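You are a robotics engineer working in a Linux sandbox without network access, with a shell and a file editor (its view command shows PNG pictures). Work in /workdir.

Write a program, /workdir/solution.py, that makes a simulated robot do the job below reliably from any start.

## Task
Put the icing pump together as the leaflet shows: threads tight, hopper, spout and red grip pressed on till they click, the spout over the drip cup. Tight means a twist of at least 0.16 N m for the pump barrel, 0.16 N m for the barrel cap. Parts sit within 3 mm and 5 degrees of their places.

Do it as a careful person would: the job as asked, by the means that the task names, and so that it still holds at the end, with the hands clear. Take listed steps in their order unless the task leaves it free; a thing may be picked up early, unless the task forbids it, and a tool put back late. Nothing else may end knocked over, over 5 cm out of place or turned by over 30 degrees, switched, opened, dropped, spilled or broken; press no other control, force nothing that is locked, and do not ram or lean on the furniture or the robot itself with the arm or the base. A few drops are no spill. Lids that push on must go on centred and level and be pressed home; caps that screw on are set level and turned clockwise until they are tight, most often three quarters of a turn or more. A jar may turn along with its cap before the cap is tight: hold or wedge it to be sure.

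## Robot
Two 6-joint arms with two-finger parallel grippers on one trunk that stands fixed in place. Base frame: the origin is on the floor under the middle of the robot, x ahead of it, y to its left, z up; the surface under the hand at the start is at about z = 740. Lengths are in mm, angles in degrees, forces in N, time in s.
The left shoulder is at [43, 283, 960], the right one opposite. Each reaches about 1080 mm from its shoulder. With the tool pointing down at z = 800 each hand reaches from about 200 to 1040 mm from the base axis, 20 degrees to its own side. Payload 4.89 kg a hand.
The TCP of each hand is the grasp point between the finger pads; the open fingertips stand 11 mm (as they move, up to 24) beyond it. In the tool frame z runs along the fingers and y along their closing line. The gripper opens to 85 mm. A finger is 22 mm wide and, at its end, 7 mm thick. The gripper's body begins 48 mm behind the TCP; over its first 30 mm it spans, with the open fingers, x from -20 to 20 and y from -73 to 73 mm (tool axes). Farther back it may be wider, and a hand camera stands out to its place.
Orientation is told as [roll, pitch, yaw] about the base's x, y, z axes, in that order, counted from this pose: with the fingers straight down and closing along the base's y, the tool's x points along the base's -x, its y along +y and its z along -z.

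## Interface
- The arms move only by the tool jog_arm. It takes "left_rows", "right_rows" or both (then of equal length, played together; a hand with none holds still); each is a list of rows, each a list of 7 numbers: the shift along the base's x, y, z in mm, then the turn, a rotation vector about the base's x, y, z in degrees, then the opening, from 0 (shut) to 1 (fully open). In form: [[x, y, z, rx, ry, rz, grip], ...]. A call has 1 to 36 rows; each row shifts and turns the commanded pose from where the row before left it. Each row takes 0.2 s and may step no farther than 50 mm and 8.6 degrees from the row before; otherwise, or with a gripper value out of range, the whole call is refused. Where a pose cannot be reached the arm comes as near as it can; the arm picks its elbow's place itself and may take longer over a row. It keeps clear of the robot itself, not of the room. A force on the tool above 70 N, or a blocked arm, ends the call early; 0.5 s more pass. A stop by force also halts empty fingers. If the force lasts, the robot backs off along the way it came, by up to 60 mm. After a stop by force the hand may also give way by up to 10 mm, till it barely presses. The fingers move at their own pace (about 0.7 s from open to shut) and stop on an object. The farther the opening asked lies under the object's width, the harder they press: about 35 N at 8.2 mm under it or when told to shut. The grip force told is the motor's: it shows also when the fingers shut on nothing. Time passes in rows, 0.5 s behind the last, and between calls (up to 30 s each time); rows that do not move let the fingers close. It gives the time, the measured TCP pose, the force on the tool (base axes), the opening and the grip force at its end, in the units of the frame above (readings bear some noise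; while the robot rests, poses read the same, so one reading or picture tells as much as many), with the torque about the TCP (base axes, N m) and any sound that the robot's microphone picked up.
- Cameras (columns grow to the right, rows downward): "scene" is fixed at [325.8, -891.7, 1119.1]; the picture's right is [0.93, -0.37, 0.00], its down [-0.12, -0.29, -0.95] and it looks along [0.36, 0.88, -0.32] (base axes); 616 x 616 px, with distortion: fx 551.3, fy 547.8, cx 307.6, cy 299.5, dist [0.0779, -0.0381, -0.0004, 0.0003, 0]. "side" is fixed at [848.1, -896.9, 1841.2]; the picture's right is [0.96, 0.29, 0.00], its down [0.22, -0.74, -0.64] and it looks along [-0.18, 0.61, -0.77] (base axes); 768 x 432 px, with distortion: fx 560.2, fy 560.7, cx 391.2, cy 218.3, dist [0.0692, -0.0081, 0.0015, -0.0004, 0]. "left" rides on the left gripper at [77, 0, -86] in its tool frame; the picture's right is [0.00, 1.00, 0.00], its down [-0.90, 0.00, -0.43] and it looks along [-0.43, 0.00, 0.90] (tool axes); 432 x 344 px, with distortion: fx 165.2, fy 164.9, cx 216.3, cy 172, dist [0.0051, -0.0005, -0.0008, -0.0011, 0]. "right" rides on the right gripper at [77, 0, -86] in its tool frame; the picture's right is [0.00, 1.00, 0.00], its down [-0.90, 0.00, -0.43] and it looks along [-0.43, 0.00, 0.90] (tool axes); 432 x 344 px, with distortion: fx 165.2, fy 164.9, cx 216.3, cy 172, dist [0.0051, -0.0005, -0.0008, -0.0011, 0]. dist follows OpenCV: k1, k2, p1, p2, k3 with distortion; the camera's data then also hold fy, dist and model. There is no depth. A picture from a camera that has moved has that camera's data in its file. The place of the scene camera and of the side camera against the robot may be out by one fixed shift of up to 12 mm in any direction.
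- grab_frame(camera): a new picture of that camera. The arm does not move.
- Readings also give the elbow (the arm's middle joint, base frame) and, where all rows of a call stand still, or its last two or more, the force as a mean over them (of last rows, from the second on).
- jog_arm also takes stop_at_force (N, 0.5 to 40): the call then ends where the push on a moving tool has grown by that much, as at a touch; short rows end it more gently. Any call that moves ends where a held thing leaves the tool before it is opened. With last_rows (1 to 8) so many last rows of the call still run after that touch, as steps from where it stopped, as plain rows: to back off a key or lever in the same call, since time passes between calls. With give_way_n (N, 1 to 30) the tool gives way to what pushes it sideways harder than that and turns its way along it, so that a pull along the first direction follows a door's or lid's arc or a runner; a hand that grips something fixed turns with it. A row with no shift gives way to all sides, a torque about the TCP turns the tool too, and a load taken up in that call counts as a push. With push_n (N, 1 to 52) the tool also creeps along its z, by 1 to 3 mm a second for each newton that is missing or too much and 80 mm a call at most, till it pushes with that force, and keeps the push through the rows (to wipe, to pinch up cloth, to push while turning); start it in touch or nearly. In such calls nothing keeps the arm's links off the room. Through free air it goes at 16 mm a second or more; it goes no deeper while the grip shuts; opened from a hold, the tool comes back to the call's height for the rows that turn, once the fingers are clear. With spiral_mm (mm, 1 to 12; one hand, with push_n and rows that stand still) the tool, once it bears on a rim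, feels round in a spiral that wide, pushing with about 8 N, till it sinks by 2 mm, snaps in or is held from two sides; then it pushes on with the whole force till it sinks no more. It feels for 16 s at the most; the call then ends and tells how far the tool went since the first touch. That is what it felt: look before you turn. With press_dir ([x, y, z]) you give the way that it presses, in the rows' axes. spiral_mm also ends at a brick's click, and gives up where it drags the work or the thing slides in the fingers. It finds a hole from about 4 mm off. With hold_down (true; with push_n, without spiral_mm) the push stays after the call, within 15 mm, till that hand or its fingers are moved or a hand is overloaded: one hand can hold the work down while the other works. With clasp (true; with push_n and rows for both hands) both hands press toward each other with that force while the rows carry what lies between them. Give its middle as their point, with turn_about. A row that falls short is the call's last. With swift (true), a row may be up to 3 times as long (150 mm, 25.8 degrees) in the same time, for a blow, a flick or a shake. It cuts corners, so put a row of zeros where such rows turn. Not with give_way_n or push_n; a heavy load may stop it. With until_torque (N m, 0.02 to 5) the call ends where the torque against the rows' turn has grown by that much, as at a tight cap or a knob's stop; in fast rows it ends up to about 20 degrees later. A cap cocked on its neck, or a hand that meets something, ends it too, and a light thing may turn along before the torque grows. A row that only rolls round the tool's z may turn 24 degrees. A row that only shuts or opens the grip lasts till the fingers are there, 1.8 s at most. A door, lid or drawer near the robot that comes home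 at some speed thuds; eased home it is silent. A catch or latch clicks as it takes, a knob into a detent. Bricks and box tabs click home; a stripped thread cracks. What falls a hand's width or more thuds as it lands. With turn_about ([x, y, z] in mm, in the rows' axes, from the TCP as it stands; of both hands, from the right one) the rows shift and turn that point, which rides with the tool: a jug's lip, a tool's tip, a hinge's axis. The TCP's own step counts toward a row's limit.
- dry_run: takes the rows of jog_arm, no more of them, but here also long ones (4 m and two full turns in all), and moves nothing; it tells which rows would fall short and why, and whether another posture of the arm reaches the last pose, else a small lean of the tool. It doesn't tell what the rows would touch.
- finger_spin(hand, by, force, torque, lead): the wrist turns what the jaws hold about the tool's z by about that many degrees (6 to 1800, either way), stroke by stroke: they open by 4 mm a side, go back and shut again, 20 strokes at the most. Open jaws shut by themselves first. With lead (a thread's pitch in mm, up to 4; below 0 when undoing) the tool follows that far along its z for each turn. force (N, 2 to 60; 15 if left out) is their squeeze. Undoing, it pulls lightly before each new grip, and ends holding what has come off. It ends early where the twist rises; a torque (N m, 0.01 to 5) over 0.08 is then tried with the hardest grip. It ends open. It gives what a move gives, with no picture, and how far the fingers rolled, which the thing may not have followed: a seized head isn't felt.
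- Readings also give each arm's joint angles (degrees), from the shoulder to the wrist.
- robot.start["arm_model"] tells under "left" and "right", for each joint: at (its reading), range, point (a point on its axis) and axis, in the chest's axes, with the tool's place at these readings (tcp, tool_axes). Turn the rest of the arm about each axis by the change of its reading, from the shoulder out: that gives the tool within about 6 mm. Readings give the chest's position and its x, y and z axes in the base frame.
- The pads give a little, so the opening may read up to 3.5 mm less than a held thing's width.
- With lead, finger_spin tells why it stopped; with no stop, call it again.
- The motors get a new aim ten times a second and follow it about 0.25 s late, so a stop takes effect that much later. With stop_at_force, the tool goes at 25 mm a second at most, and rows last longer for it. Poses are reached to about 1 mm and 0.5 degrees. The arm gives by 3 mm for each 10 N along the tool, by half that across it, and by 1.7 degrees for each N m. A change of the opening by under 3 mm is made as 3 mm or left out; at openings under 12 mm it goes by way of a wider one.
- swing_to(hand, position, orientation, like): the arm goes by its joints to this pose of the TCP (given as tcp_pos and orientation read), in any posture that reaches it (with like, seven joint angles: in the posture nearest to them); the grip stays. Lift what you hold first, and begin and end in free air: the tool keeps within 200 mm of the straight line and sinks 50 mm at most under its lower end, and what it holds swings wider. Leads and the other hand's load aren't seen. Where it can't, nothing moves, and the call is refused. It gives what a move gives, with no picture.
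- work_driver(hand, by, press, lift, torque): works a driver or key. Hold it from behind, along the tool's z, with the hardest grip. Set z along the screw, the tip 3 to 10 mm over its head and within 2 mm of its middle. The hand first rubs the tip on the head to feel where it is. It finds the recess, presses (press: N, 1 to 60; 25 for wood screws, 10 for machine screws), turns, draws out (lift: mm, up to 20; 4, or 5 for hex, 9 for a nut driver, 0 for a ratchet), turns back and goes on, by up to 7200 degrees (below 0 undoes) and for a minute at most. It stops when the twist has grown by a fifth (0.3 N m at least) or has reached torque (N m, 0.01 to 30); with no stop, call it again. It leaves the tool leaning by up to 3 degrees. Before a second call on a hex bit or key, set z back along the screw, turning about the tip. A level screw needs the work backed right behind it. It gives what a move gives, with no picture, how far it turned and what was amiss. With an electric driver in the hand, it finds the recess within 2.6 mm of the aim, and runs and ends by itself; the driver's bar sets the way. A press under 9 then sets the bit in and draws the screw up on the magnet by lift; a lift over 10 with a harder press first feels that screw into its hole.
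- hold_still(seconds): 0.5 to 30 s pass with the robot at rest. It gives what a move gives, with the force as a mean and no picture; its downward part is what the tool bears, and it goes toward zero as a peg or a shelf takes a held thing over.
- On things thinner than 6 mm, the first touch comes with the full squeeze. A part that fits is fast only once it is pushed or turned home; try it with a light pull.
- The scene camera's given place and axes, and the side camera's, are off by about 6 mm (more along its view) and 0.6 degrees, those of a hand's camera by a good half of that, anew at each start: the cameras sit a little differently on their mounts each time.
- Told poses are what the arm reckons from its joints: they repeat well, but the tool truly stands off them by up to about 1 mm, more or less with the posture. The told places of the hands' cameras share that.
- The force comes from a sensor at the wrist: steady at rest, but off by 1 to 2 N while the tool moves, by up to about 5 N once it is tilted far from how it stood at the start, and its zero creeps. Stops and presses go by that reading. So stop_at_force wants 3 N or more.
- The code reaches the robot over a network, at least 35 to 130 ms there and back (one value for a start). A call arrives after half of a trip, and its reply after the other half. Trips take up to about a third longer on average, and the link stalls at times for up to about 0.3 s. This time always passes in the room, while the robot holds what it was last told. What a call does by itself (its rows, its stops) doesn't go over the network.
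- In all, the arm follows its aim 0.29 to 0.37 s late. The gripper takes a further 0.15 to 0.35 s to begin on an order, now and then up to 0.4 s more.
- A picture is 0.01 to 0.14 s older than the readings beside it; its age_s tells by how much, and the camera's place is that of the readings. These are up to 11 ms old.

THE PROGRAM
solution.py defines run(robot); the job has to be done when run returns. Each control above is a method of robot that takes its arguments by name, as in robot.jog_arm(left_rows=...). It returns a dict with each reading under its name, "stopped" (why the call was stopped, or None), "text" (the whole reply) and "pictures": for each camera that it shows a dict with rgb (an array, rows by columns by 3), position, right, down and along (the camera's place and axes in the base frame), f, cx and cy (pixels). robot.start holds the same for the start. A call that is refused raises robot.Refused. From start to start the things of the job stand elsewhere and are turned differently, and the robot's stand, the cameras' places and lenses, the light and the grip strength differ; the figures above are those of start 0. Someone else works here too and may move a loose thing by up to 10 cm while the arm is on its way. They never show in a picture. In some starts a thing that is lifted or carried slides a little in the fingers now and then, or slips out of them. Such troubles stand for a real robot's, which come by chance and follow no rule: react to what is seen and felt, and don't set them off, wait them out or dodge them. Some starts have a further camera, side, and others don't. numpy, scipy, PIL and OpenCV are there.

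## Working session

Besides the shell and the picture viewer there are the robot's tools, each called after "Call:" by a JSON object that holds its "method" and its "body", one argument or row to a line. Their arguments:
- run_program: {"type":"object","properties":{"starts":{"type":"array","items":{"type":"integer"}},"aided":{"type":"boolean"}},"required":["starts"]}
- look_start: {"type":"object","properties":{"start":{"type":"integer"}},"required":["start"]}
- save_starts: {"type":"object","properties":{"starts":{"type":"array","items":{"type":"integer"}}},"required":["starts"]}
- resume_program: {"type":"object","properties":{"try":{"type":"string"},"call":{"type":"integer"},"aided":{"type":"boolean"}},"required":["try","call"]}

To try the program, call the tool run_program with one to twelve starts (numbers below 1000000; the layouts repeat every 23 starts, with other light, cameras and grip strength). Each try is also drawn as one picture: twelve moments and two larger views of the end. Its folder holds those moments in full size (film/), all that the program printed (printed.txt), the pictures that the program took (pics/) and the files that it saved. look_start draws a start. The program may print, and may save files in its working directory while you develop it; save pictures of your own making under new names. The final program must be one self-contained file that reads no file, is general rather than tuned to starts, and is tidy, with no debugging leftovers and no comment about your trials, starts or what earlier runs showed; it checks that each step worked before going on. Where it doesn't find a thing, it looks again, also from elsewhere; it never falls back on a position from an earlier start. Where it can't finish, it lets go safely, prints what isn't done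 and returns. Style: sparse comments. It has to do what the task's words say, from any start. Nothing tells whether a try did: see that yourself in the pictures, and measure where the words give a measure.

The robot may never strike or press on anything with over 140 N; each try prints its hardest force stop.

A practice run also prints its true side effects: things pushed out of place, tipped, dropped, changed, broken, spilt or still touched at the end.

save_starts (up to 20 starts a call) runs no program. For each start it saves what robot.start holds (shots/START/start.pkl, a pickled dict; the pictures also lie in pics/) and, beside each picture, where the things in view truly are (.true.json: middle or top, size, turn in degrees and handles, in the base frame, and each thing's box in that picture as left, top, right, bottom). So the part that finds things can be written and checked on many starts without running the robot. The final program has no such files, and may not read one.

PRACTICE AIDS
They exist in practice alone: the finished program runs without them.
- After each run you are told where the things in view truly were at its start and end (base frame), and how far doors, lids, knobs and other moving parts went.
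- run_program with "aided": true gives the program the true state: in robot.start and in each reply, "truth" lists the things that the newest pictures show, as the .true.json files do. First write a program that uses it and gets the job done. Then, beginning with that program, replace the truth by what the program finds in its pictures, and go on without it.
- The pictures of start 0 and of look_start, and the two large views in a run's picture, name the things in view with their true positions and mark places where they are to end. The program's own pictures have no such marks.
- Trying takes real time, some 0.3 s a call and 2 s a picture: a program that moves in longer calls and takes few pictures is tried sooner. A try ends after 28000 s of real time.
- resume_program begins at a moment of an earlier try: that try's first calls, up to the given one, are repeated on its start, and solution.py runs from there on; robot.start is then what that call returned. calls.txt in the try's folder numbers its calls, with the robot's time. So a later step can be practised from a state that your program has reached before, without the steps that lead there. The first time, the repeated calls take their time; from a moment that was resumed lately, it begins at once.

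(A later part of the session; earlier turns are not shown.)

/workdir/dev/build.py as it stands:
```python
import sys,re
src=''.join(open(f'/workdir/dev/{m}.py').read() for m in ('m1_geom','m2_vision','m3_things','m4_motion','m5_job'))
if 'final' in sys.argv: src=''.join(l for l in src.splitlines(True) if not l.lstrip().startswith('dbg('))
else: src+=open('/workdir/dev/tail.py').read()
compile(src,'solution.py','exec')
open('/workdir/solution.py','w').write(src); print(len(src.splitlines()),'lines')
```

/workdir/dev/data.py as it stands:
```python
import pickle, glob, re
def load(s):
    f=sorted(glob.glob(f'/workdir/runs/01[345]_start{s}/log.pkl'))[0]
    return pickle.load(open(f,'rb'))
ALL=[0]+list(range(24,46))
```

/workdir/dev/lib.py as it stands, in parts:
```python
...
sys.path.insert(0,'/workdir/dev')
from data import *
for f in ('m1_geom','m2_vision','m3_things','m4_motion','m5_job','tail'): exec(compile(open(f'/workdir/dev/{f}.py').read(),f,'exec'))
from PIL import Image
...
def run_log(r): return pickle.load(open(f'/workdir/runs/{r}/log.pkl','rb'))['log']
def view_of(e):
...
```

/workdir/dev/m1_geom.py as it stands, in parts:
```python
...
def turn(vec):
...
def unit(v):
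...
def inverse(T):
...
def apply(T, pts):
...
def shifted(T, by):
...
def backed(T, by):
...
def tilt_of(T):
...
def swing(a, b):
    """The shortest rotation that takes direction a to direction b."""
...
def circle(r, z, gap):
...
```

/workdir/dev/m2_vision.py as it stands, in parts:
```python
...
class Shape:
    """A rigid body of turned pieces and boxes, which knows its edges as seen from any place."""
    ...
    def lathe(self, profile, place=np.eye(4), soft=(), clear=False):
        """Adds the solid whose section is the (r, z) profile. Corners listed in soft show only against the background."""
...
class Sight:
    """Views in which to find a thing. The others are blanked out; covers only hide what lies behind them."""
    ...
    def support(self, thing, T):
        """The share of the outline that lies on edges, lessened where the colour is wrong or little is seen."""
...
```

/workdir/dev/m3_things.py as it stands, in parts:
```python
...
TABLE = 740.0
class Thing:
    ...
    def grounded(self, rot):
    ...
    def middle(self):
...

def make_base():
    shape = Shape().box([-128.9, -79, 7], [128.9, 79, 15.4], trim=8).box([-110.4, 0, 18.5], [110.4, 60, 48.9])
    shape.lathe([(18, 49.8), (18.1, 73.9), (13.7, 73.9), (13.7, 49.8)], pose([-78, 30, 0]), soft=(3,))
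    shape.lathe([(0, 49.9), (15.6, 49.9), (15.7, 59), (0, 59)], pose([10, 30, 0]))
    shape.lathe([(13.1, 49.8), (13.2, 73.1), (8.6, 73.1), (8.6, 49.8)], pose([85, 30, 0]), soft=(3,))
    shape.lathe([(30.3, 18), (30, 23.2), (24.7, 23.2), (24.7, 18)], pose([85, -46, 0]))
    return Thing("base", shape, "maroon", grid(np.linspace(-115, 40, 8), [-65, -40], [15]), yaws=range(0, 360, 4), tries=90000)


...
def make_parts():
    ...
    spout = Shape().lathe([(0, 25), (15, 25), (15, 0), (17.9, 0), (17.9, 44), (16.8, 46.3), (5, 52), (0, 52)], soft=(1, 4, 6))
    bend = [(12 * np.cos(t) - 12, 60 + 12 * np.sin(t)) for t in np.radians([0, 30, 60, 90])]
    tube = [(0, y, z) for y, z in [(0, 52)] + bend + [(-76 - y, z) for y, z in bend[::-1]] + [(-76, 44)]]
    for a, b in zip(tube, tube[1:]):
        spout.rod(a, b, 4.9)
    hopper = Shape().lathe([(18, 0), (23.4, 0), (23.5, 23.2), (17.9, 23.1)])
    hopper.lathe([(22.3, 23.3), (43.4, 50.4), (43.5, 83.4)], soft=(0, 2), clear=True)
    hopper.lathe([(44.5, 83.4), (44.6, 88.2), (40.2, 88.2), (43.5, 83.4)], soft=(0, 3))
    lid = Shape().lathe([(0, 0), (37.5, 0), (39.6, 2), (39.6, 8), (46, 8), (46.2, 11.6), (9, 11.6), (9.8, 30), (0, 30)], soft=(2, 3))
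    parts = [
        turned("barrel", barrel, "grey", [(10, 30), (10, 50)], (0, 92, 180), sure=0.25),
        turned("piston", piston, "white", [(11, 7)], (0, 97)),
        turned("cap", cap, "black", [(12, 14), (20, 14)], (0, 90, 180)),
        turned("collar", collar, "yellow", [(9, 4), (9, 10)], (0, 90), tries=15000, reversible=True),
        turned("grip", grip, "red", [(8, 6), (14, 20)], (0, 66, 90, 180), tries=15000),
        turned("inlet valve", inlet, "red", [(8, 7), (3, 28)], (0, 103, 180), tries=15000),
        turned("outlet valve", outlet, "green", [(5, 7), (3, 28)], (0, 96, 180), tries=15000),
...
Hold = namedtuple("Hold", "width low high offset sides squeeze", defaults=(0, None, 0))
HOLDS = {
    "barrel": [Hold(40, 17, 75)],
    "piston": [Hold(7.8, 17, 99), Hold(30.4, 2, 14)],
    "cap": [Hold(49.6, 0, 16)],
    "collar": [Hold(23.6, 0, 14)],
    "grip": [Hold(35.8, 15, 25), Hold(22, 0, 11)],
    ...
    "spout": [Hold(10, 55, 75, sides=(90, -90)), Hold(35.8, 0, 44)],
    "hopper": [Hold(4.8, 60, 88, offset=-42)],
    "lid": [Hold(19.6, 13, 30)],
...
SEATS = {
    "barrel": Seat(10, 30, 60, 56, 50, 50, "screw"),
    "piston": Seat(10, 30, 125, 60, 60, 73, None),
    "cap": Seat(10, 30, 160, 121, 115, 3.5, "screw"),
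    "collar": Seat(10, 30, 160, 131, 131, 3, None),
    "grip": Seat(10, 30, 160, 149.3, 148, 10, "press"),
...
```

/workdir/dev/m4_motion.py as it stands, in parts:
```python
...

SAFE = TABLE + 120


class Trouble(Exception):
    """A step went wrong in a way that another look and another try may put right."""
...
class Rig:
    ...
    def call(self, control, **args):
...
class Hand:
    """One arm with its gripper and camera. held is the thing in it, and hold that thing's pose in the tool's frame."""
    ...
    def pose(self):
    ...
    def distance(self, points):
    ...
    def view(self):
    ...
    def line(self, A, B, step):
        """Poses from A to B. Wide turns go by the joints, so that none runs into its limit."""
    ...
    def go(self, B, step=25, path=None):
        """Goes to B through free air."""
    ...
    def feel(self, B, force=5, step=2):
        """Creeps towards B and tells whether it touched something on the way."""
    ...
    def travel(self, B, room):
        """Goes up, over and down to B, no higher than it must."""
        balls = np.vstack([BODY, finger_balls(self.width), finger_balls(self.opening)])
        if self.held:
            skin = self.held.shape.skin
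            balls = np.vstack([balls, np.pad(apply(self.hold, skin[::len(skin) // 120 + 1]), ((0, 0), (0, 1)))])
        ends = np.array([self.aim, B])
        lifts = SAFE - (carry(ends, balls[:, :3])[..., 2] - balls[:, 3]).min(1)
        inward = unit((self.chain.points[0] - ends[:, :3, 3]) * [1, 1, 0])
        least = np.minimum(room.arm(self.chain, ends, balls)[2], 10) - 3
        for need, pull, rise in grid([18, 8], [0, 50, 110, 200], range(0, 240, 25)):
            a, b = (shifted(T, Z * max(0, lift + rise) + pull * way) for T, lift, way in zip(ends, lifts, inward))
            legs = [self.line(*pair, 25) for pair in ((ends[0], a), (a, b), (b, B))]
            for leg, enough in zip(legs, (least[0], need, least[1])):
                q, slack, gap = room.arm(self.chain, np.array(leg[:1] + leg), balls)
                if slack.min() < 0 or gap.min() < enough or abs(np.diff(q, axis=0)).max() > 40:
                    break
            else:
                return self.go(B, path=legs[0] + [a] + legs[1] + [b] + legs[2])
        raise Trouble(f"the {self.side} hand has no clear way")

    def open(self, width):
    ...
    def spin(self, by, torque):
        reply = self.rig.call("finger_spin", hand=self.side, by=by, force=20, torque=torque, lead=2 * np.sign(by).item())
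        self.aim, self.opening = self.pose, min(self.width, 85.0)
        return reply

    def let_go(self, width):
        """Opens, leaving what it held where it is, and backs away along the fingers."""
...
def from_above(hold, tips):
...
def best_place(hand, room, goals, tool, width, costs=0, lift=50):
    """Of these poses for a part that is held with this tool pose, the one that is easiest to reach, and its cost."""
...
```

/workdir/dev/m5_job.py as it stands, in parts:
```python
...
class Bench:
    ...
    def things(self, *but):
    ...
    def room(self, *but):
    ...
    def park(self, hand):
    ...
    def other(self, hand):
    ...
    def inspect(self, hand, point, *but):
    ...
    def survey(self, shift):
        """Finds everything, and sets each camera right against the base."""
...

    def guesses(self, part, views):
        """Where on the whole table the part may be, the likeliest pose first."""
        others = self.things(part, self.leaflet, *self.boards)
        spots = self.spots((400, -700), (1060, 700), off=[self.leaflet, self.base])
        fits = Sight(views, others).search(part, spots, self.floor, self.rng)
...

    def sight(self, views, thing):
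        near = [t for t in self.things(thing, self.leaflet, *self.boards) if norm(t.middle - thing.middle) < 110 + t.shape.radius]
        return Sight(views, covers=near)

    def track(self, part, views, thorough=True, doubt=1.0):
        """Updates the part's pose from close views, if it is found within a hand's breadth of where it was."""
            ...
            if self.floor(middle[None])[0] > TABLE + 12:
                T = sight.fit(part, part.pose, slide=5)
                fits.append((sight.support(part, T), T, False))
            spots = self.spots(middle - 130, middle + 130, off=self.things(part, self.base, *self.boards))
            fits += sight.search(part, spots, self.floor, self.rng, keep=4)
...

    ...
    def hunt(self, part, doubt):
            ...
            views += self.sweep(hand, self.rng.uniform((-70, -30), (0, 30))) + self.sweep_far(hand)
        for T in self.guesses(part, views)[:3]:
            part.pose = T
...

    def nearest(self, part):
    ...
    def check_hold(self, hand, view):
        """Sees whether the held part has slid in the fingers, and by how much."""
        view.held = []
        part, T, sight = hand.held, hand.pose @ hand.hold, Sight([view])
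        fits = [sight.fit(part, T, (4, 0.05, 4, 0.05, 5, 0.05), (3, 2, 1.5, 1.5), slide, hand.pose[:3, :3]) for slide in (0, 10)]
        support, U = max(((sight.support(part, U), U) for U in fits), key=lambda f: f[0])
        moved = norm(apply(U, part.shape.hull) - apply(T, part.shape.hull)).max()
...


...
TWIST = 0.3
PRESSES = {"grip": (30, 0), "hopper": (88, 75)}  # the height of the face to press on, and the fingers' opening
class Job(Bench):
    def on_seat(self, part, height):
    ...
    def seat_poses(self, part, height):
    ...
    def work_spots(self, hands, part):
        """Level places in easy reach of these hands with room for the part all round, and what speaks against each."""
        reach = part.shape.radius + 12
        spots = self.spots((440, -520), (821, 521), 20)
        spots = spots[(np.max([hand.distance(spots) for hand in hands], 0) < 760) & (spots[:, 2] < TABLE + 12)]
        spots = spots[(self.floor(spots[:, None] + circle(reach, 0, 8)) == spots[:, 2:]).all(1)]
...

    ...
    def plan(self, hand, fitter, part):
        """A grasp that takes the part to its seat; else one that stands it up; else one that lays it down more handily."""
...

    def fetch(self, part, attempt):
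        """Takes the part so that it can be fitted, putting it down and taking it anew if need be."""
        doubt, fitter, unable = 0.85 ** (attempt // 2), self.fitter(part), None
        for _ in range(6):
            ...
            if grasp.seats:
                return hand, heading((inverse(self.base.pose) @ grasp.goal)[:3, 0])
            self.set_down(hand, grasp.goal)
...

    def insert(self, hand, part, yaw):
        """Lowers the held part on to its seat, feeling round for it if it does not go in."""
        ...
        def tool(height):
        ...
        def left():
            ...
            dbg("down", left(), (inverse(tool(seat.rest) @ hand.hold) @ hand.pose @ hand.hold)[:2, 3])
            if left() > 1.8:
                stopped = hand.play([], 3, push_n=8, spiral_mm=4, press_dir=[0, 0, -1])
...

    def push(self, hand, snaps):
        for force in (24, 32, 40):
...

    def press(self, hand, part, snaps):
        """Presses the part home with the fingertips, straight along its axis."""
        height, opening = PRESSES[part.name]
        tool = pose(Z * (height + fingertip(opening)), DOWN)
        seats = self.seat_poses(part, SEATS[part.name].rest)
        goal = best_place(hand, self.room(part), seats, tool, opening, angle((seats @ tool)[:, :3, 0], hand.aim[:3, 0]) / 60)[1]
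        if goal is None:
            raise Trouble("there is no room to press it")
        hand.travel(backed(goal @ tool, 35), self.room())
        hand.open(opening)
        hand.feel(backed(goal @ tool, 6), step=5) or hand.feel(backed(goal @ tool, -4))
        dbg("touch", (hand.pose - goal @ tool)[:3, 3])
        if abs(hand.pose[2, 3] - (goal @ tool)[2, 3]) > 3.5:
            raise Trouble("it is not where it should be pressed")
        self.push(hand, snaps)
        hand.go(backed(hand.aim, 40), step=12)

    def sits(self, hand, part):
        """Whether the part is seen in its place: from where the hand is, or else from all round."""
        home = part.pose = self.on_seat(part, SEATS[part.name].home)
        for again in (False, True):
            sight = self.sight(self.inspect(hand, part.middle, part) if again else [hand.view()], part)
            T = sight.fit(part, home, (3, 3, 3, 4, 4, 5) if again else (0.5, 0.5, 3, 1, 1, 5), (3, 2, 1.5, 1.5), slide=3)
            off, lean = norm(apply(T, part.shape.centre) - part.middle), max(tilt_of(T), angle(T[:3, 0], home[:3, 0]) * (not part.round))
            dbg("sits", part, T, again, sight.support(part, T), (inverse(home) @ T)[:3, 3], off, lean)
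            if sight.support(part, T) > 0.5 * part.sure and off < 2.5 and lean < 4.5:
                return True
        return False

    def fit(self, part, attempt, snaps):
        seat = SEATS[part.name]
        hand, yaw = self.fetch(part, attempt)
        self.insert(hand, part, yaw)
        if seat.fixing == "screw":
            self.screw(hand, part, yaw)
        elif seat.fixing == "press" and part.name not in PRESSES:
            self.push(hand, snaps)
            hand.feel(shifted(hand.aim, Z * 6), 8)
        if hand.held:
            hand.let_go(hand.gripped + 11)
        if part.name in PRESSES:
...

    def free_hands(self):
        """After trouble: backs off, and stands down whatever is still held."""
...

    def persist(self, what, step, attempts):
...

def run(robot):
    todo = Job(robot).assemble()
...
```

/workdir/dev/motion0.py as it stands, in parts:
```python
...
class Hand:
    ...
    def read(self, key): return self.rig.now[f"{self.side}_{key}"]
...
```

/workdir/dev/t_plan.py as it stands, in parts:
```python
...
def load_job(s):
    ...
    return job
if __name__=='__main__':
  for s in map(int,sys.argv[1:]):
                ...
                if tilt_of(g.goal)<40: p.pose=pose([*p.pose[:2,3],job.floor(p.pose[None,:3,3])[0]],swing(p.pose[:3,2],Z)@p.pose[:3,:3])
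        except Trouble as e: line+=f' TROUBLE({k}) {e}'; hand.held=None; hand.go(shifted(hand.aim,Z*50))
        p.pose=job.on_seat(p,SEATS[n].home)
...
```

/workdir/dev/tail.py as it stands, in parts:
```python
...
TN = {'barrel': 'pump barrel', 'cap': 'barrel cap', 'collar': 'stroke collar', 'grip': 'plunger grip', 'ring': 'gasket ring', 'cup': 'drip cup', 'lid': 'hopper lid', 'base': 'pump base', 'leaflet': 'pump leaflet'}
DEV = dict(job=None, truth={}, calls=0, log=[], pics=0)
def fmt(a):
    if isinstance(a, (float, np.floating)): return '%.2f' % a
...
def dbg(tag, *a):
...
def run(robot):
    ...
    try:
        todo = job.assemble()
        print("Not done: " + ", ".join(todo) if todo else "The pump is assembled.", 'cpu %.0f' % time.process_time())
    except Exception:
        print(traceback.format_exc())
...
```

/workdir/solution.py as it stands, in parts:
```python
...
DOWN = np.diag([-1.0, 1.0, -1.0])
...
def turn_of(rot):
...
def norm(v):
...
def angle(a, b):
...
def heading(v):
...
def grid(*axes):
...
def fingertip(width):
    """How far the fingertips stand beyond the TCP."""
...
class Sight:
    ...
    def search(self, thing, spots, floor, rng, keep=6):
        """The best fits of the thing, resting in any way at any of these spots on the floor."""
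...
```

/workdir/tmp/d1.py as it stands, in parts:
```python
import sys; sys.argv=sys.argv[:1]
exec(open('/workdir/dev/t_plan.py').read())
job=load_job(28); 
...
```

```bash
cd /workdir; python - <<'E'
def sub(p,a,b):
    s=open(p).read(); assert s.count(a)==1,(p,a,s.count(a)); open(p,'w').write(s.replace(a,b))
J='dev/m5_job.py'; M='dev/m4_motion.py'; T='dev/m3_things.py'
sub(J,"""        spots = self.spots((440, -520), (821, 521), 20)
""","""        (x, right), (_, left) = (board.middle[:2] for board in self.boards)
        spots = self.spots((max(440, x - 280), right - 70), (821, left + 70), 20)
""")
sub(J,'"""Level places in easy reach of these hands with room for the part all round, and what speaks against each."""',
      '"""Level places well inside the table\'s edges, in easy reach and with room for the part, and what speaks against each."""')
sub(J,"""        \"\"\"Sees whether the held part has slid in the fingers, and by how much.\"\"\"
""","""        \"\"\"Sees whether the held part has slid in the fingers, and by how much. One view tells little about depth.\"\"\"
""")
sub(J,"""        fits = [sight.fit(part, T, (4, 0.05, 4, 0.05, 5, 0.05), (3, 2, 1.5, 1.5), slide, hand.pose[:3, :3]) for slide in (0, 10)]
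""","""        ray = (apply(T, part.shape.centre) - view.eye) @ hand.pose[:3, :3]
        axes = hand.pose[:3, :3] @ swing(Z, unit(ray * [1, 0, 1]))
        fits = [sight.fit(part, T, (4, 0.05, 0.5, 0.05, 2, 0.05), (3, 2, 1.5, 1.5), slide, axes) for slide in (0, 10)]
""")
sub(M,"""SAFE = TABLE + 120
""","""SAFE, CARRY = TABLE + 120, TABLE + 55  # the least heights of travel, empty and loaded
""")
sub(M,"lifts = SAFE - (","lifts = (CARRY if self.held else SAFE) - (")
sub(T,'''"hopper": [Hold(4.8, 60, 88, offset=-42)],''','''"hopper": [Hold(4.8, 60, 88, offset=-42), Hold(47, 0, 23)],''')
E
sed -n '1,110p' dev/m1_geom.py
cat > dev/t_rest.py <<'E'
"""kinematic test: every part in every rest"""
exec(open('/workdir/dev/t_plan.py').read().split("if __name__")[0])
rng=np.random.default_rng(int(sys.argv[1]))
for s in map(int,sys.argv[2:]):
    job=load_job(s)
    for n in SEATS:
        p=job.parts[n]; line=f'{s} {n}:'; side=np.sign(p.middle[1]-job.base.middle[1]); home=p.middle
        for rots in p.rests:
            if rots[0][2,2]>0.99 or p.reversible and rots[0][2,2]<-0.9: continue
            spots=job.spots(home-130,home+130,10); spots=spots[(job.room(p).tree.query(spots+Z*45)[0]>p.shape.radius+5)&(spots[:,0]<880)&(spots[:,2]<752)]
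            spots=spots[(job.floor(spots[:,None]+circle(p.shape.radius,0,8))==spots[:,2:]).all(1)]
            pts=job.room(p).points; spots=spots[cKDTree(pts[pts[:,2]>753,:2]).query(spots[:,:2])[0]>p.shape.radius+10]
            spot=spots[rng.integers(len(spots))]; G=p.grounded(turn(Z*rng.uniform(0,360))@rots[0])
            p.pose=pose(spot-apply(G,p.shape.centre)*[1,1,0])@G; line+=f'\n     t{tilt_of(p.pose):.0f} at {spot[:2].round()}: '
            fitter=job.fitter(p); unable=None
            try:
                for k in range(6):
                    hand=job.other(unable) if unable else fitter if fitter.distance(p.middle) < (800 if tilt_of(p.pose) < 30 else 700) else job.nearest(p); line+=hand.side[0].upper(); job.park(job.other(hand)); room=job.room()
                    g=job.plan(hand,fitter,p); unable=not g and hand
                    if not g: line+=' none '; continue
                    hand.open(g.opening); T=p.pose@g.tool; hand.travel(backed(T,50),room); hand.go(T); hand.held,hand.hold,hand.gripped=p,inverse(g.tool),g.hold.width; hand.go(shifted(T,Z*45))
                    if g.seats:
                        hand.travel(shifted(g.goal@g.tool,Z*SEATS[n].lift),job.room()); hand.go(g.goal@g.tool); hand.let_go(g.hold.width+10); line+=' ok'; break
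                    line+=f'[{g.cost:.0f} w{g.hold.width:.0f} {180-tilt_of(T):.0f}/{180-tilt_of(g.goal@g.tool):.0f} to {tilt_of(g.goal):.0f}] '
                    hand.travel(shifted(g.goal@g.tool,Z*40),job.room()); hand.go(g.goal@g.tool); hand.let_go(g.hold.width+10)
                    if tilt_of(g.goal)<40: p.pose=pose([*p.pose[:2,3],job.floor(p.pose[None,:3,3])[0]],swing(p.pose[:3,2],Z)@p.pose[:3,:3])
                else: line+=' FAIL'
            except Trouble as e: line+=f' TROUBLE({k}) {e}'; hand.held=None; hand.go(shifted(hand.aim,Z*50))
        p.pose=job.on_seat(p,SEATS[n].home); print(line.replace('\n     ',' | '),flush=True)
E
export OMP_NUM_THREADS=1 OPENBLAS_NUM_THREADS=1; (python dev/t_rest.py 1 0 > tmp/pa.txt 2>&1 & python dev/t_rest.py 2 41 > tmp/pb.txt 2>&1; wait); cat tmp/pa.txt tmp/pb.txt
```

```text
"""Assembles the icing pump in the leaflet's order, finding every part with the hand cameras."""
from collections import namedtuple
from contextlib import suppress
from functools import cached_property, lru_cache

import cv2
import numpy as np
from scipy.spatial import ConvexHull, cKDTree
from scipy.spatial.transform import Rotation

# ---------------------------------------------------------------- geometry (mm, degrees)

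X, Y, Z = np.eye(3)
DOWN = np.diag([-1.0, 1.0, -1.0])


def turn(vec):
    return Rotation.from_rotvec(vec, degrees=True).as_matrix()


def turn_of(rot):
    return Rotation.from_matrix(rot).as_rotvec(degrees=True)


def norm(v):
    return np.linalg.norm(v, axis=-1)


def unit(v):
    v = np.asarray(v, float)
    return v / np.maximum(norm(v), 1e-9)[..., None]


def dot(a, b):
    return (a * b).sum(-1)


def angle(a, b):
    return np.degrees(np.arccos(np.clip(dot(unit(a), unit(b)), -1, 1)))


def heading(v):
    return np.degrees(np.arctan2(v[1], v[0]))


def wrap(deg):
    return (deg + 180) % 360 - 180


def pose(pos=(0, 0, 0), rot=np.eye(3)):
    T = np.eye(4)
    T[:3, :3], T[:3, 3] = rot, pos
    return T


def inverse(T):
    return pose(-T[:3, 3] @ T[:3, :3], T[:3, :3].T)


def apply(T, pts):
    return np.asarray(pts, float) @ T[:3, :3].T + T[:3, 3]


def carry(poses, pts):
    """The same points as each of a stack of poses places them."""
    return pts @ poses[:, :3, :3].transpose(0, 2, 1) + poses[:, None, :3, 3]


def shifted(T, by):
    return pose(by) @ T


def backed(T, by):
    return T @ pose(-Z * by)


def blend(A, B, share):
    return pose(A[:3, 3] + share * (B[:3, 3] - A[:3, 3]), turn(share * turn_of(B[:3, :3] @ A[:3, :3].T)) @ A[:3, :3])


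def spin(deg):
    return pose(rot=turn(Z * deg))


def tilt_of(T):
    return angle(T[..., :3, 2], Z)


def short_of(value, enough):
    return np.maximum(enough - value, 0)


def swing(a, b):
    """The shortest rotation that takes direction a to direction b."""
    axis = np.cross(a, b)
    if norm(axis) < 1e-9:
        axis = np.cross(a, X if abs(a[0]) < 0.9 else Y)
    return turn(unit(axis) * angle(a, b))


def grid(*axes):
    return np.stack(np.meshgrid(*axes, indexing="ij"), -1).reshape(-1, len(axes))


def circle(r, z, gap):
    t = np.linspace(0, 2 * np.pi, max(8, int(2 * np.pi * r / gap)), endpoint=False)
    return np.c_[r * np.cos(t), r * np.sin(t), z + 0 * t]


# ---------------------------------------------------------------- the robot's build
0 barrel: | t92 at [ 470. -227.]: R[-1 w40 52/40 to 0] R ok | t180 at [ 470. -127.]: R[9 w40 50/38 to 92] R[-4 w40 47/45 to 0] R ok
0 piston: | t97 at [ 706. -227.]: R[4 w8 47/50 to 0] R ok
0 cap: | t90 at [ 837. -456.]: R[8 w50 25/40 to 30] R ok | t180 at [ 677. -496.]: R[17 w50 50/40 to 90] R[1 w50 45/35 to 10] R ok
0 collar: | t90 at [ 600. -306.]: R[7 w24 55/25 to 10] R ok
0 grip: | t66 at [ 499. -373.]: R[0 w36 24/45 to 0] R ok | t90 at [ 489. -443.]: R[-1 w36 50/40 to 0] R ok | t180 at [ 699. -563.]: R[18 w22 35/55 to 90] R[-2 w36 50/40 to 0] R ok
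0 inlet valve: | t103 at [415. 189.]: L[12 w24 28/55 to 20] L ok | t180 at [385.  79.]: L[24 w24 50/27 to 103] L[13 w24 28/55 to 20] L ok
0 outlet valve: | t96 at [675. 223.]: L[22 w12 31/55 to 10] L ok | t180 at [795. 353.]: L[24 w16 35/49 to 96] L[14 w12 51/35 to 10] L ok
0 ring: | t90 at [599. 309.]: L[7 w52 35/35 to 20] L ok
0 cup: | t90 at [619. 279.]: L[-3 w49 50/40 to 0] L ok | t180 at [649. 389.]: L[10 w49 50/40 to 90] L[-3 w49 45/35 to 10] L ok
0 spout: | t90 at [ 879. -385.]: R[2 w36 30/60 to 0] R ok | t90 at [ 879. -285.]: R[5 w36 30/60 to 0] R ok
0 hopper: | t68 at [837. 542.]: L[4 w5 58/10 to 0] L ok | t180 at [657. 342.]: L[17 w47 55/57 to 68] L[3 w5 44/25 to 0] L ok
0 lid: | t154 at [470. 456.]: L none R none L none R none L none R none  FAIL
  fix spout
41 barrel: | t92 at [ 797. -147.]: R[-2 w40 42/50 to 0] R ok | t180 at [ 717. -147.]: R[11 w40 40/48 to 92] R[-5 w40 47/45 to 0] R ok
41 piston: | t97 at [ 726. -284.]: R[7 w8 27/60 to 10] R ok
41 cap: | t90 at [426. -18.]: L[1 w50 45/35 to 10] L ok | t180 at [ 666. -158.]: R[15 w50 40/50 to 90] R[1 w50 35/35 to 20] R ok
41 collar: | t90 at [ 518. -181.]: R[7 w24 15/55 to 20] R ok
41 grip: | t66 at [ 567. -440.]: R[-4 w36 31/35 to 0] R ok | t90 at [ 697. -540.]: R[0 w36 50/40 to 0] R ok | t180 at [ 717. -450.]: R[18 w22 35/55 to 90] R[0 w36 40/40 to 10] R ok
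41 inlet valve: | t103 at [475. 335.]: L[12 w24 48/35 to 20] L ok | t180 at [435. 385.]: L[22 w24 50/27 to 103] L[11 w24 28/55 to 20] L ok
41 outlet valve: | t96 at [638. 293.]: L[24 w12 26/60 to 10] L ok | t180 at [568. 223.]: L[20 w16 55/29 to 96] L[12 w12 51/35 to 10] L ok
41 ring: | t90 at [653. 372.]: L[5 w52 35/35 to 20] L ok
41 cup: | t90 at [777. 352.]: L[4 w49 25/35 to 30] L ok | t180 at [767. 302.]: L[10 w49 40/50 to 90] L[-4 w49 40/50 to 0] L ok
41 spout: | t90 at [ 875. -440.]: R[-1 w36 30/60 to 0] R ok | t90 at [ 805. -430.]: R[-1 w36 30/60 to 0] R ok
41 hopper: | t68 at [691. 419.]: L[0 w5 58/10 to 0] L ok | t180 at [711. 369.]: L[15 w47 55/57 to 68] L[-1 w5 58/10 to 0] L ok
41 lid: | t154 at [647. 453.]: L none R none L none R none L none R none  FAIL
```

```bash
cd /workdir; cat > dev/t_lid.py <<'E'
exec(open('/workdir/dev/lib.py').read())
import glob
C=[]
for f in sorted(glob.glob('/workdir/runs/01[67]_start*')):
    L=run_log(os.path.basename(f)); pics={e['n']:e for e in L if e['kind']=='pic'}
    for e in L:
        if e['kind']=='est' and e['name']=='lid' and e['tag']=='track': C.append((Sight([view_of(pics[e['pics']-k]) for k in range(3)]),e))
lid=make_parts()['lid']
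for name,prof in dict(now=[(0,0),(37.5,0),(39.6,2),(39.6,8),(46,8),(46.2,11.6),(9,11.6),(9.8,30),(0,30)],
   low=[(0,0),(37.5,0),(39.6,2),(39.6,7),(46,7),(46.2,10.2),(9,10.2),(9.8,30),(0,30)],
   small=[(0,0),(37.5,0),(39.6,2),(39.6,8),(45.6,8),(45.7,11.6),(9,11.6),(9.8,30),(0,30)],
   both=[(0,0),(37.5,0),(39.6,2),(39.6,7),(45.9,7),(45.9,11),(9.7,11),(9.7,30),(0,30)],
   b2=[(0,0),(37.5,0),(39.6,2),(39.6,6.5),(46,6.5),(46,10.5),(9.7,10.5),(9.7,30),(0,30)]).items():
    lid.shape=Shape().lathe(prof,soft=(2,3)); R=[]
    for S,e in C:
        T=S.fit(lid,e['T'],(9,9,9,4,4,6),(3,2,1.5,1.5,1.5)); R.append([apply(T,lid.shape.centre)[2]-e['truth']['centre'][2],tilt_of(T)-e['truth']['tilt'],S.support(lid,T)])
    print(name,np.mean(R,0),np.std(R,0))
E
python dev/t_lid.py; grep -h " sits " runs/01[67]_start*/printed.txt | grep True | cut -c1-190
```

```text
now [-1.7   0.16  0.61] [0.26 0.36 0.05]
low [-0.36  0.11  0.59] [0.26 0.43 0.05]
small [-1.47  0.12  0.52] [0.43 0.82 0.06]
both [-0.72  0.21  0.53] [0.35 0.56 0.05]
b2 [-0.25  0.26  0.55] [0.33 0.5  0.05]
  [144 p52 444s] sits piston [634.1  33.5 849.2] t0 {err [ 0.1  0.5 -0.8] 0} True 0.38 [-0.17 -0.3  -0.56] 0.58 0.21
  [121 p47 376s] sits piston [587.3  53.8 849. ] t0 {err [ 0.3 -0.2 -1. ] 0} True 0.41 [ 0.35  0.48 -0.78] 1.23 0.40
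  [259 p83 831s] sits inlet valve [497.5  35.9 808.5] t0 {err [-0.5 -0.1 -0.5] 0} True 0.35 [ 0.01  0.77 -0.37] 0.93 0.24
  [164 p57 514s] sits piston [635.9   8.1 849.8] t0 {err [-0.1  0.1 -0.2] 0} True 0.42 [ 0.26 -0.11  0.05] 0.15 0.48
  [294 p94 914s] sits inlet valve [555.7 -27.5 807.9] t1 {err [-0.3  0.5 -1.1] 1} True 0.47 [-0.4   1.04 -0.9 ] 1.26 0.85
  [144 p52 462s] sits piston [563.2 -29.5 849. ] t0 {err [-0.8 -0.5 -1. ] 0} True 0.51 [-0.04 -0.45 -0.73] 0.90 0.11
  [144 p52 457s] sits piston [556.1  -7.  849.4] t1 {err [ 0.1 -0.  -0.6] 1} True 0.32 [-0.39  0.03 -0.31] 0.39 0.69
```

```bash
cd /workdir; python - <<'E'
def sub(p,a,b):
    s=open(p).read(); assert s.count(a)==1,(p,a,s.count(a)); open(p,'w').write(s.replace(a,b))
def between(p,a,b,new):
    s=open(p).read(); i=s.index(a); j=s.index(b,i); open(p,'w').write(s[:i]+new+s[j:])
J='dev/m5_job.py'; M='dev/m4_motion.py'; T='dev/m3_things.py'
sub(T,"(39.6, 8), (46, 8), (46.2, 11.6), (9, 11.6), (9.8, 30)","(39.6, 7), (46, 7), (46.2, 10.2), (9, 10.2), (9.8, 30)")
sub(T,'''def make_base():''','''class NoFloor:
    """For a thing that may be perched on anything."""

    def gap(self, pts):
        return np.zeros(pts.shape[:-2])


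def make_base():''')
between(J,"    def guesses(self","    def sight(self",'''    def guesses(self, part, views, anywhere=False):
        """Where on the whole table the part may be, the likeliest pose first."""
        avoid = self.things(part, *self.boards) if not anywhere else [self.leaflet, *self.fitted]
        spots = self.spots((320 if anywhere else 400, -700), (1060, 700), off=[t for t in avoid if t not in self.parts.values() or anywhere])
        fits = Sight(views, [t for t in avoid if t is not self.leaflet]).search(part, spots, self.floor, self.rng)
        dbg("guess", part, fits[0][1], [round(f[0], 2) for f in fits])
        places = np.array([apply(T, part.shape.centre) for _, T, _ in fits])
        return [T for i, (_, T, _) in enumerate(fits) if (norm(places[:i] - places[i]) > 40).all()]

''') if 0 else None
between(J,"    def guesses(self","    def sight(self",'''    def guesses(self, part, views, on_base=False):
        """Where the part may be on the whole table, or else on the base, the likeliest pose first."""
        if on_base:
            sight, spots = self.sight(views, self.base), self.spots(self.base.middle - 150, self.base.middle + 150, off=self.fitted)
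        else:
            sight = Sight(views, self.things(part, self.leaflet, *self.boards))
            spots = self.spots((self.leaflet.middle[0] - 650, -700), (1060, 700), off=[self.leaflet, self.base])
        fits = sight.search(part, spots, self.floor, self.rng)
        dbg("guess", part, fits[0][1], [round(f[0], 2) for f in fits])
        places = np.array([apply(T, part.shape.centre) for _, T, _ in fits])
        return [T for i, (_, T, _) in enumerate(fits) if (norm(places[:i] - places[i]) > 40).all()]

''')
sub(J,"""                T = sight.fit(part, part.pose, slide=5)
                fits.append((sight.support(part, T), T, False))
""","""                perches = middle + grid(*[np.arange(-24, 25, 4)] * 2, np.arange(-24, 49, 4))
                fits += sight.search(part, perches, NoFloor(), self.rng, keep=3)
""")
sub(J,"""        for T in self.guesses(part, views)[:3]:""","""        for T in self.guesses(part, views)[:3] + self.guesses(part, views, on_base=True)[:1]:""")
between(J,"            if left() > 1.8:","    def push(self",'''            if left() > 2.2:
                hand.play([], 3, push_n=8, spiral_mm=4, press_dir=[0, 0, -1])
                hand.play([shifted(hand.aim, Z * 3)])
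                hand.feel(shifted(hand.aim, -Z * (left() + 4)))
                dbg("SPIRAL", left(), (inverse(tool(seat.rest) @ hand.hold) @ hand.pose @ hand.hold)[:2, 3])
            if left() < (2.2, 3, 6)[attempt]:
                return
            hand.go(shifted(hand.aim, Z * (seat.lift - left())), step=6)
        raise Trouble("it does not go on")

    def come_over(self, hand, part, tool, opening):
        """Brings the empty hand just over a tool pose on the seated part's axis, and gives that pose."""
        part.pose = self.on_seat(part, SEATS[part.name].rest)
        seats = self.seat_poses(part, SEATS[part.name].rest)
        goal = best_place(hand, self.room(part), seats, tool, opening, angle((seats @ tool)[:, :3, 0], hand.aim[:3, 0]) / 60)[1]
        if goal is None:
            raise Trouble("there is no room for the hand")
        hand.travel(backed(goal @ tool, 45), self.room())
        hand.open(opening)
        return goal @ tool

    def twist(self, hand, part, by, torque):
        """Turns the part from a fresh grip on its axis. Gives how far, and whether the twist stopped it."""
        hold = HOLDS[part.name][0]
        T = self.come_over(hand, part, from_above(hold, SEATS[part.name].tips), hold.width + 12)
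        if hand.feel(T, 6, step=5):
            raise Trouble("the fingers met something")
        rolled, tight = 0, False
        for _ in range(3 if by > 0 else 1):
            if not tight:
                reply = hand.spin(by, torque)
                rolled, tight = rolled + abs(reply["fingers rolled"]), "twist" in (reply["stopped"] or "")
                dbg("spun", reply["stopped"], rolled, hand.pose[2, 3] - T[2, 3], hand.width)
        hand.let_go(hold.width + 12)
        return rolled, tight

    def screw(self, hand, part):
        """Screws the part down until it is tight. If it gets tight without being home, it is undone again."""
        seat = SEATS[part.name]
        rolled, tight = self.twist(hand, part, 1500, TWIST)
        if not tight:
            raise Trouble("the thread did not take")
        if abs(rolled / 360 * PITCH - (seat.rest - seat.home)) > 1.2 and not self.sits(hand, part):
            self.twist(hand, part, -min(rolled + 200, 1500), 2 * TWIST)
            raise Trouble("it is cocked on its thread")

''')
between(J,"    def press(self","    def free_hands(self",'''    def press(self, hand, part, snaps):
        """Presses the part home with the fingertips, straight along its axis."""
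        height, opening = PRESSES[part.name]
        T = self.come_over(hand, part, pose(Z * (height + fingertip(opening)), DOWN), opening)
        hand.feel(backed(T, 6), step=5) or hand.feel(backed(T, -4))
        dbg("touch", (hand.pose - T)[:3, 3])
        if abs(hand.pose[2, 3] - T[2, 3]) > 3.5:
            raise Trouble("it is not where it should be pressed")
        self.push(hand, snaps)
        hand.go(backed(hand.aim, 40), step=12)

    def sits(self, hand, part, loosely=False):
        """Whether the part is seen in its place: from where the hand is, or else from all round."""
        seat = SEATS[part.name]
        play = (seat.rest - seat.home) / 2 * loosely
        home = part.pose = self.on_seat(part, seat.home + play)
        for again in (False, True)[loosely:]:
            sight = self.sight(self.inspect(hand, part.middle, part) if again else [hand.view()], part)
            T = sight.fit(part, home, (3, 3, 3, 4, 4, 5) if again else (0.5, 0.5, 3, 1, 1, 5), (3, 2, 1.5, 1.5), slide=3)
            off = norm(np.maximum(abs(apply(T, part.shape.centre) - part.middle) - Z * play, 0))
            lean = max(tilt_of(T), angle(T[:3, 0], home[:3, 0]) * (not part.round))
            dbg("sits", part, T, again, sight.support(part, T), (inverse(home) @ T)[:3, 3], off, lean)
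            if sight.support(part, T) > (0.8 if loosely else 0.5) * part.sure and off < 2.5 and lean < 4.5:
                return True
        return False

    def stayed_on(self, hand, part):
        """After trouble: whether the part is on its seat. If it is not, it will be looked for below where it was."""
        if norm((part.pose - self.on_seat(part, 0))[:2, 3]) < 12:
            return self.sits(hand, part, loosely=True)
        part.pose = shifted(part.pose, -Z * max(0, self.floor.gap(apply(part.pose, part.shape.hull))))
        return False

    def fit(self, part, attempt, snaps):
        seat, hand = SEATS[part.name], self.fitter(part)
        pushed_in_hand = seat.fixing == "press" and part.name not in PRESSES
        if not (attempt and self.stayed_on(hand, part)) or pushed_in_hand and self.rig.snaps == snaps:
            self.insert(hand, part, self.fetch(hand, part, attempt))
            if pushed_in_hand:
                self.push(hand, snaps)
                hand.feel(shifted(hand.aim, Z * 6), 8)
            hand.let_go(hand.gripped + 11)
            if not seat.fixing and not self.sits(hand, part):
                raise Trouble("it is not in its place")
        if seat.fixing == "screw":
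            self.screw(hand, part)
        elif part.name in PRESSES and self.rig.snaps == snaps:
            self.press(hand, part, snaps)
        part.pose = self.on_seat(part, seat.home)
        self.fitted[part] = inverse(self.base.pose) @ part.pose

''')
sub(J,'''    def fetch(self, part, attempt):
        """Takes the part so that it can be fitted, putting it down and taking it anew if need be."""
        doubt, fitter, unable = 0.85 ** (attempt // 2), self.fitter(part), None''','''    def fetch(self, fitter, part, attempt):
        """Takes the part so that it can be fitted, putting it down and taking it anew if need be. Gives its turn on the seat."""
        doubt, unable = max(0.7, 0.85 ** (attempt // 2)), None''')
sub(J,"return hand, heading((inverse","return heading((inverse")
sub(M,"SAFE, CARRY =","PITCH = 2.0\nSAFE, CARRY =")
sub(M,"lead=2 * np.sign(by).item())","lead=PITCH if by > 0 else -PITCH)")
sub(M,"self.travel_x","") if 0 else None
# dev: drops on purpose
s=open('dev/tail.py').read()
s=s.replace("def run(robot):",'''DROPS = {}
_go = Hand.go
def go(self, B, step=25, path=None):
    rng = DEV['rng']
    if self.held and path and DROPS.get(self.held.name, 0) > 0 and rng.random() < 0.8:
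        DROPS[self.held.name] -= 1; k = int(rng.integers(0, max(1, min(len(path) - 3, 22)))); path = path[:k + 4]
        rows = [[*(b[:3, 3] - a[:3, 3]), *turn_of(b[:3, :3] @ a[:3, :3].T), self.opening / 85 if i < k else min(1, (self.gripped + 8) / 85)] for i, (a, b) in enumerate(zip([self.aim] + path, path))]
        self.opening = min(85, self.gripped + 8); self.rig.call('jog_arm', **{self.side + '_rows': np.array(rows).tolist()}); self.aim = self.pose
        dbg('DROP', self.held, self.pose @ self.hold, k)
        self.held.pose, name, self.held = self.pose @ self.hold, self.held.name, None
        raise Trouble(f"the {name} was dropped for the test")
    return _go(self, B, step, path)
Hand.go = go
NEEDS = {'piston': 'barrel', 'cap': 'piston', 'collar': 'cap', 'grip': 'cap', 'ring': 'inlet valve', 'hopper': 'ring', 'lid': 'hopper'}
def stress(self):
    failed = []
    if self.persist("looking round", lambda attempt: self.survey((-30 * attempt, 25 * attempt)), 3):
        for name in SEATS:
            part, snaps = self.parts[name], self.rig.snaps
            dbg("=====", part.name)
            if name in ('piston', 'cap', 'collar', 'grip', 'lid') and NEEDS[name] in failed or not self.persist(name, lambda attempt: self.fit(part, attempt, snaps), 4): failed.append(name)
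    for hand in self.hands: self.persist("clearing the hands", lambda _: self.park(hand), 2)
    return failed
def run(robot):
    DEV['rng'] = np.random.default_rng(int(abs(sum(robot.start['left_tcp_pos'])) * 10))
    if STRESS: DROPS.update({n: 1 for n in SEATS}); Job.assemble = stress''')
s=s.replace("""        print("Not done: " + ", ".join(todo) if todo else "The pump is assembled.", 'cpu %.0f' % time.process_time())
""","""        print("Not done: " + ", ".join(todo) if todo else "The pump is assembled.", 'cpu %.0f' % time.process_time())
""")
s=s.replace("flush=True)","file=OUT, flush=True)").replace("DEV = dict(","OUT = open('dbg.txt', 'w') if 'lib_mode' not in globals() else None\nDEV = dict(")
s=s.replace("def fmt(a):","""_print = print
def print(*a, **k):
    _print(*a, **k)
    if OUT and 'file' not in k: _print(*a, file=OUT, flush=True)
def fmt(a):""")
open('dev/tail.py','w').write(s)
sub('dev/build.py',"else: src+=open('/workdir/dev/tail.py').read()","else: src+='\\nSTRESS = %s\\n'%('stress' in sys.argv)+open('/workdir/dev/tail.py').read()")
sub('dev/lib.py',"from data import *","from data import *\nlib_mode=STRESS=0")
E
grep -n "self.fetch\|def fitter" dev/m5_job.py; python dev/build.py stress; python -m pyflakes solution.py 2>/dev/null | head
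```

```text
225:    def fitter(self, part):
446:            self.insert(hand, part, self.fetch(hand, part, attempt))
1641 lines
```

```bash
cd /workdir; cat >> dev/lib.py <<'E'
class Still:
    class Refused(Exception): pass
    def __init__(s,start): s.start=start
def job_at(r,n):
    """the job's beliefs at picture n of a run"""
    d=pickle.load(open(f'/workdir/runs/{r}/log.pkl','rb')); pics={e['n']:e for e in d['log'] if e['kind']=='pic'}; job=DEV['job']=Job(Still(d['start'])); e=pics[n]
    for t in (job.base,job.leaflet,*job.boards,*job.parts.values()): t.pose=e['poses'].get(t.name)
    job.fitted={job.parts[k]:inverse(job.base.pose)@job.parts[k].pose for k in e['fitted']}
    for k in range(1,n+1):
        for t in pics[k]['truth'] or []: DEV['truth'][t['name']]=t
    return job,pics
E
cat > tmp/t.py <<'E'
exec(open('/workdir/dev/lib.py').read())
for r,n,name in (('016_start0',52,'piston'),('017_start34',94,'inlet valve'),('017_start28',83,'inlet valve')):
    job,pics=job_at(r,n); V=[view_of(pics[k]) for k in range(n-2,n+1)]; p=job.parts[name]
    p.pose=shifted(p.pose,[6,-5,-15]); t=time.time(); print(job.track(p,V),time.time()-t)
    t=time.time(); print(len(job.guesses(p,V,on_base=True)),time.time()-t)
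E
python tmp/t.py
```

```text
  [0 p0 0s] track piston [634.1  33.5 893.9] t0 {err [ 0.1  0.5 43.9] 0} [0.35 0.43 0.33 0.33 0.09 0.09 0.06 0.04 0.12] True
True 2.0916783809661865
  [0 p0 0s] guess piston [790.4  88.  750.2] t99 {err [156.4  55.  -99.8] 99} [0.20 0.14 0.09 0.07 0.06 0.03]
4 0.751300573348999
  [0 p0 0s] track inlet valve [555.9 -27.5 807.8] t0 {err [-0.1  0.5 -1.2] 0} [0.51 0.42 0.39 0.36 0.51 0.28 0.26 0.17 0.24] True
True 1.6126172542572021
  [0 p0 0s] guess inlet valve [555.7 -27.4 807.8] t0 {err [-0.3  0.6 -1.2] 0} [0.45 0.24 0.24 0.18 0.16 0.12]
2 0.6170899868011475
  [0 p0 0s] track inlet valve [498.5  35.9 803.5] t180 {err [ 0.5 -0.1 -5.5] 180} [0.17 0.40 0.35 0.34 0.36 0.31 0.30 0.14 0.36] True
True 1.609217882156372
  [0 p0 0s] guess inlet valve [501.3  34.8 809. ] t13 {err [ 3.3 -1.2 -0. ] 13} [0.37 0.27 0.24 0.20 0.19 0.16]
2 0.6211588382720947
```

```bash
cd /workdir; python - <<'E'
p='dev/m5_job.py'; s=open(p).read()
s=s.replace("fits += sight.search(part, perches, NoFloor(), self.rng, keep=3)","fits += [(0.8 * support, T, False) for support, T, _ in sight.search(part, perches, NoFloor(), self.rng, keep=3)]")
open(p,'w').write(s)
E
python dev/build.py stress; cp solution.py tmp/sol_018.py
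```

```text
1641 lines
```

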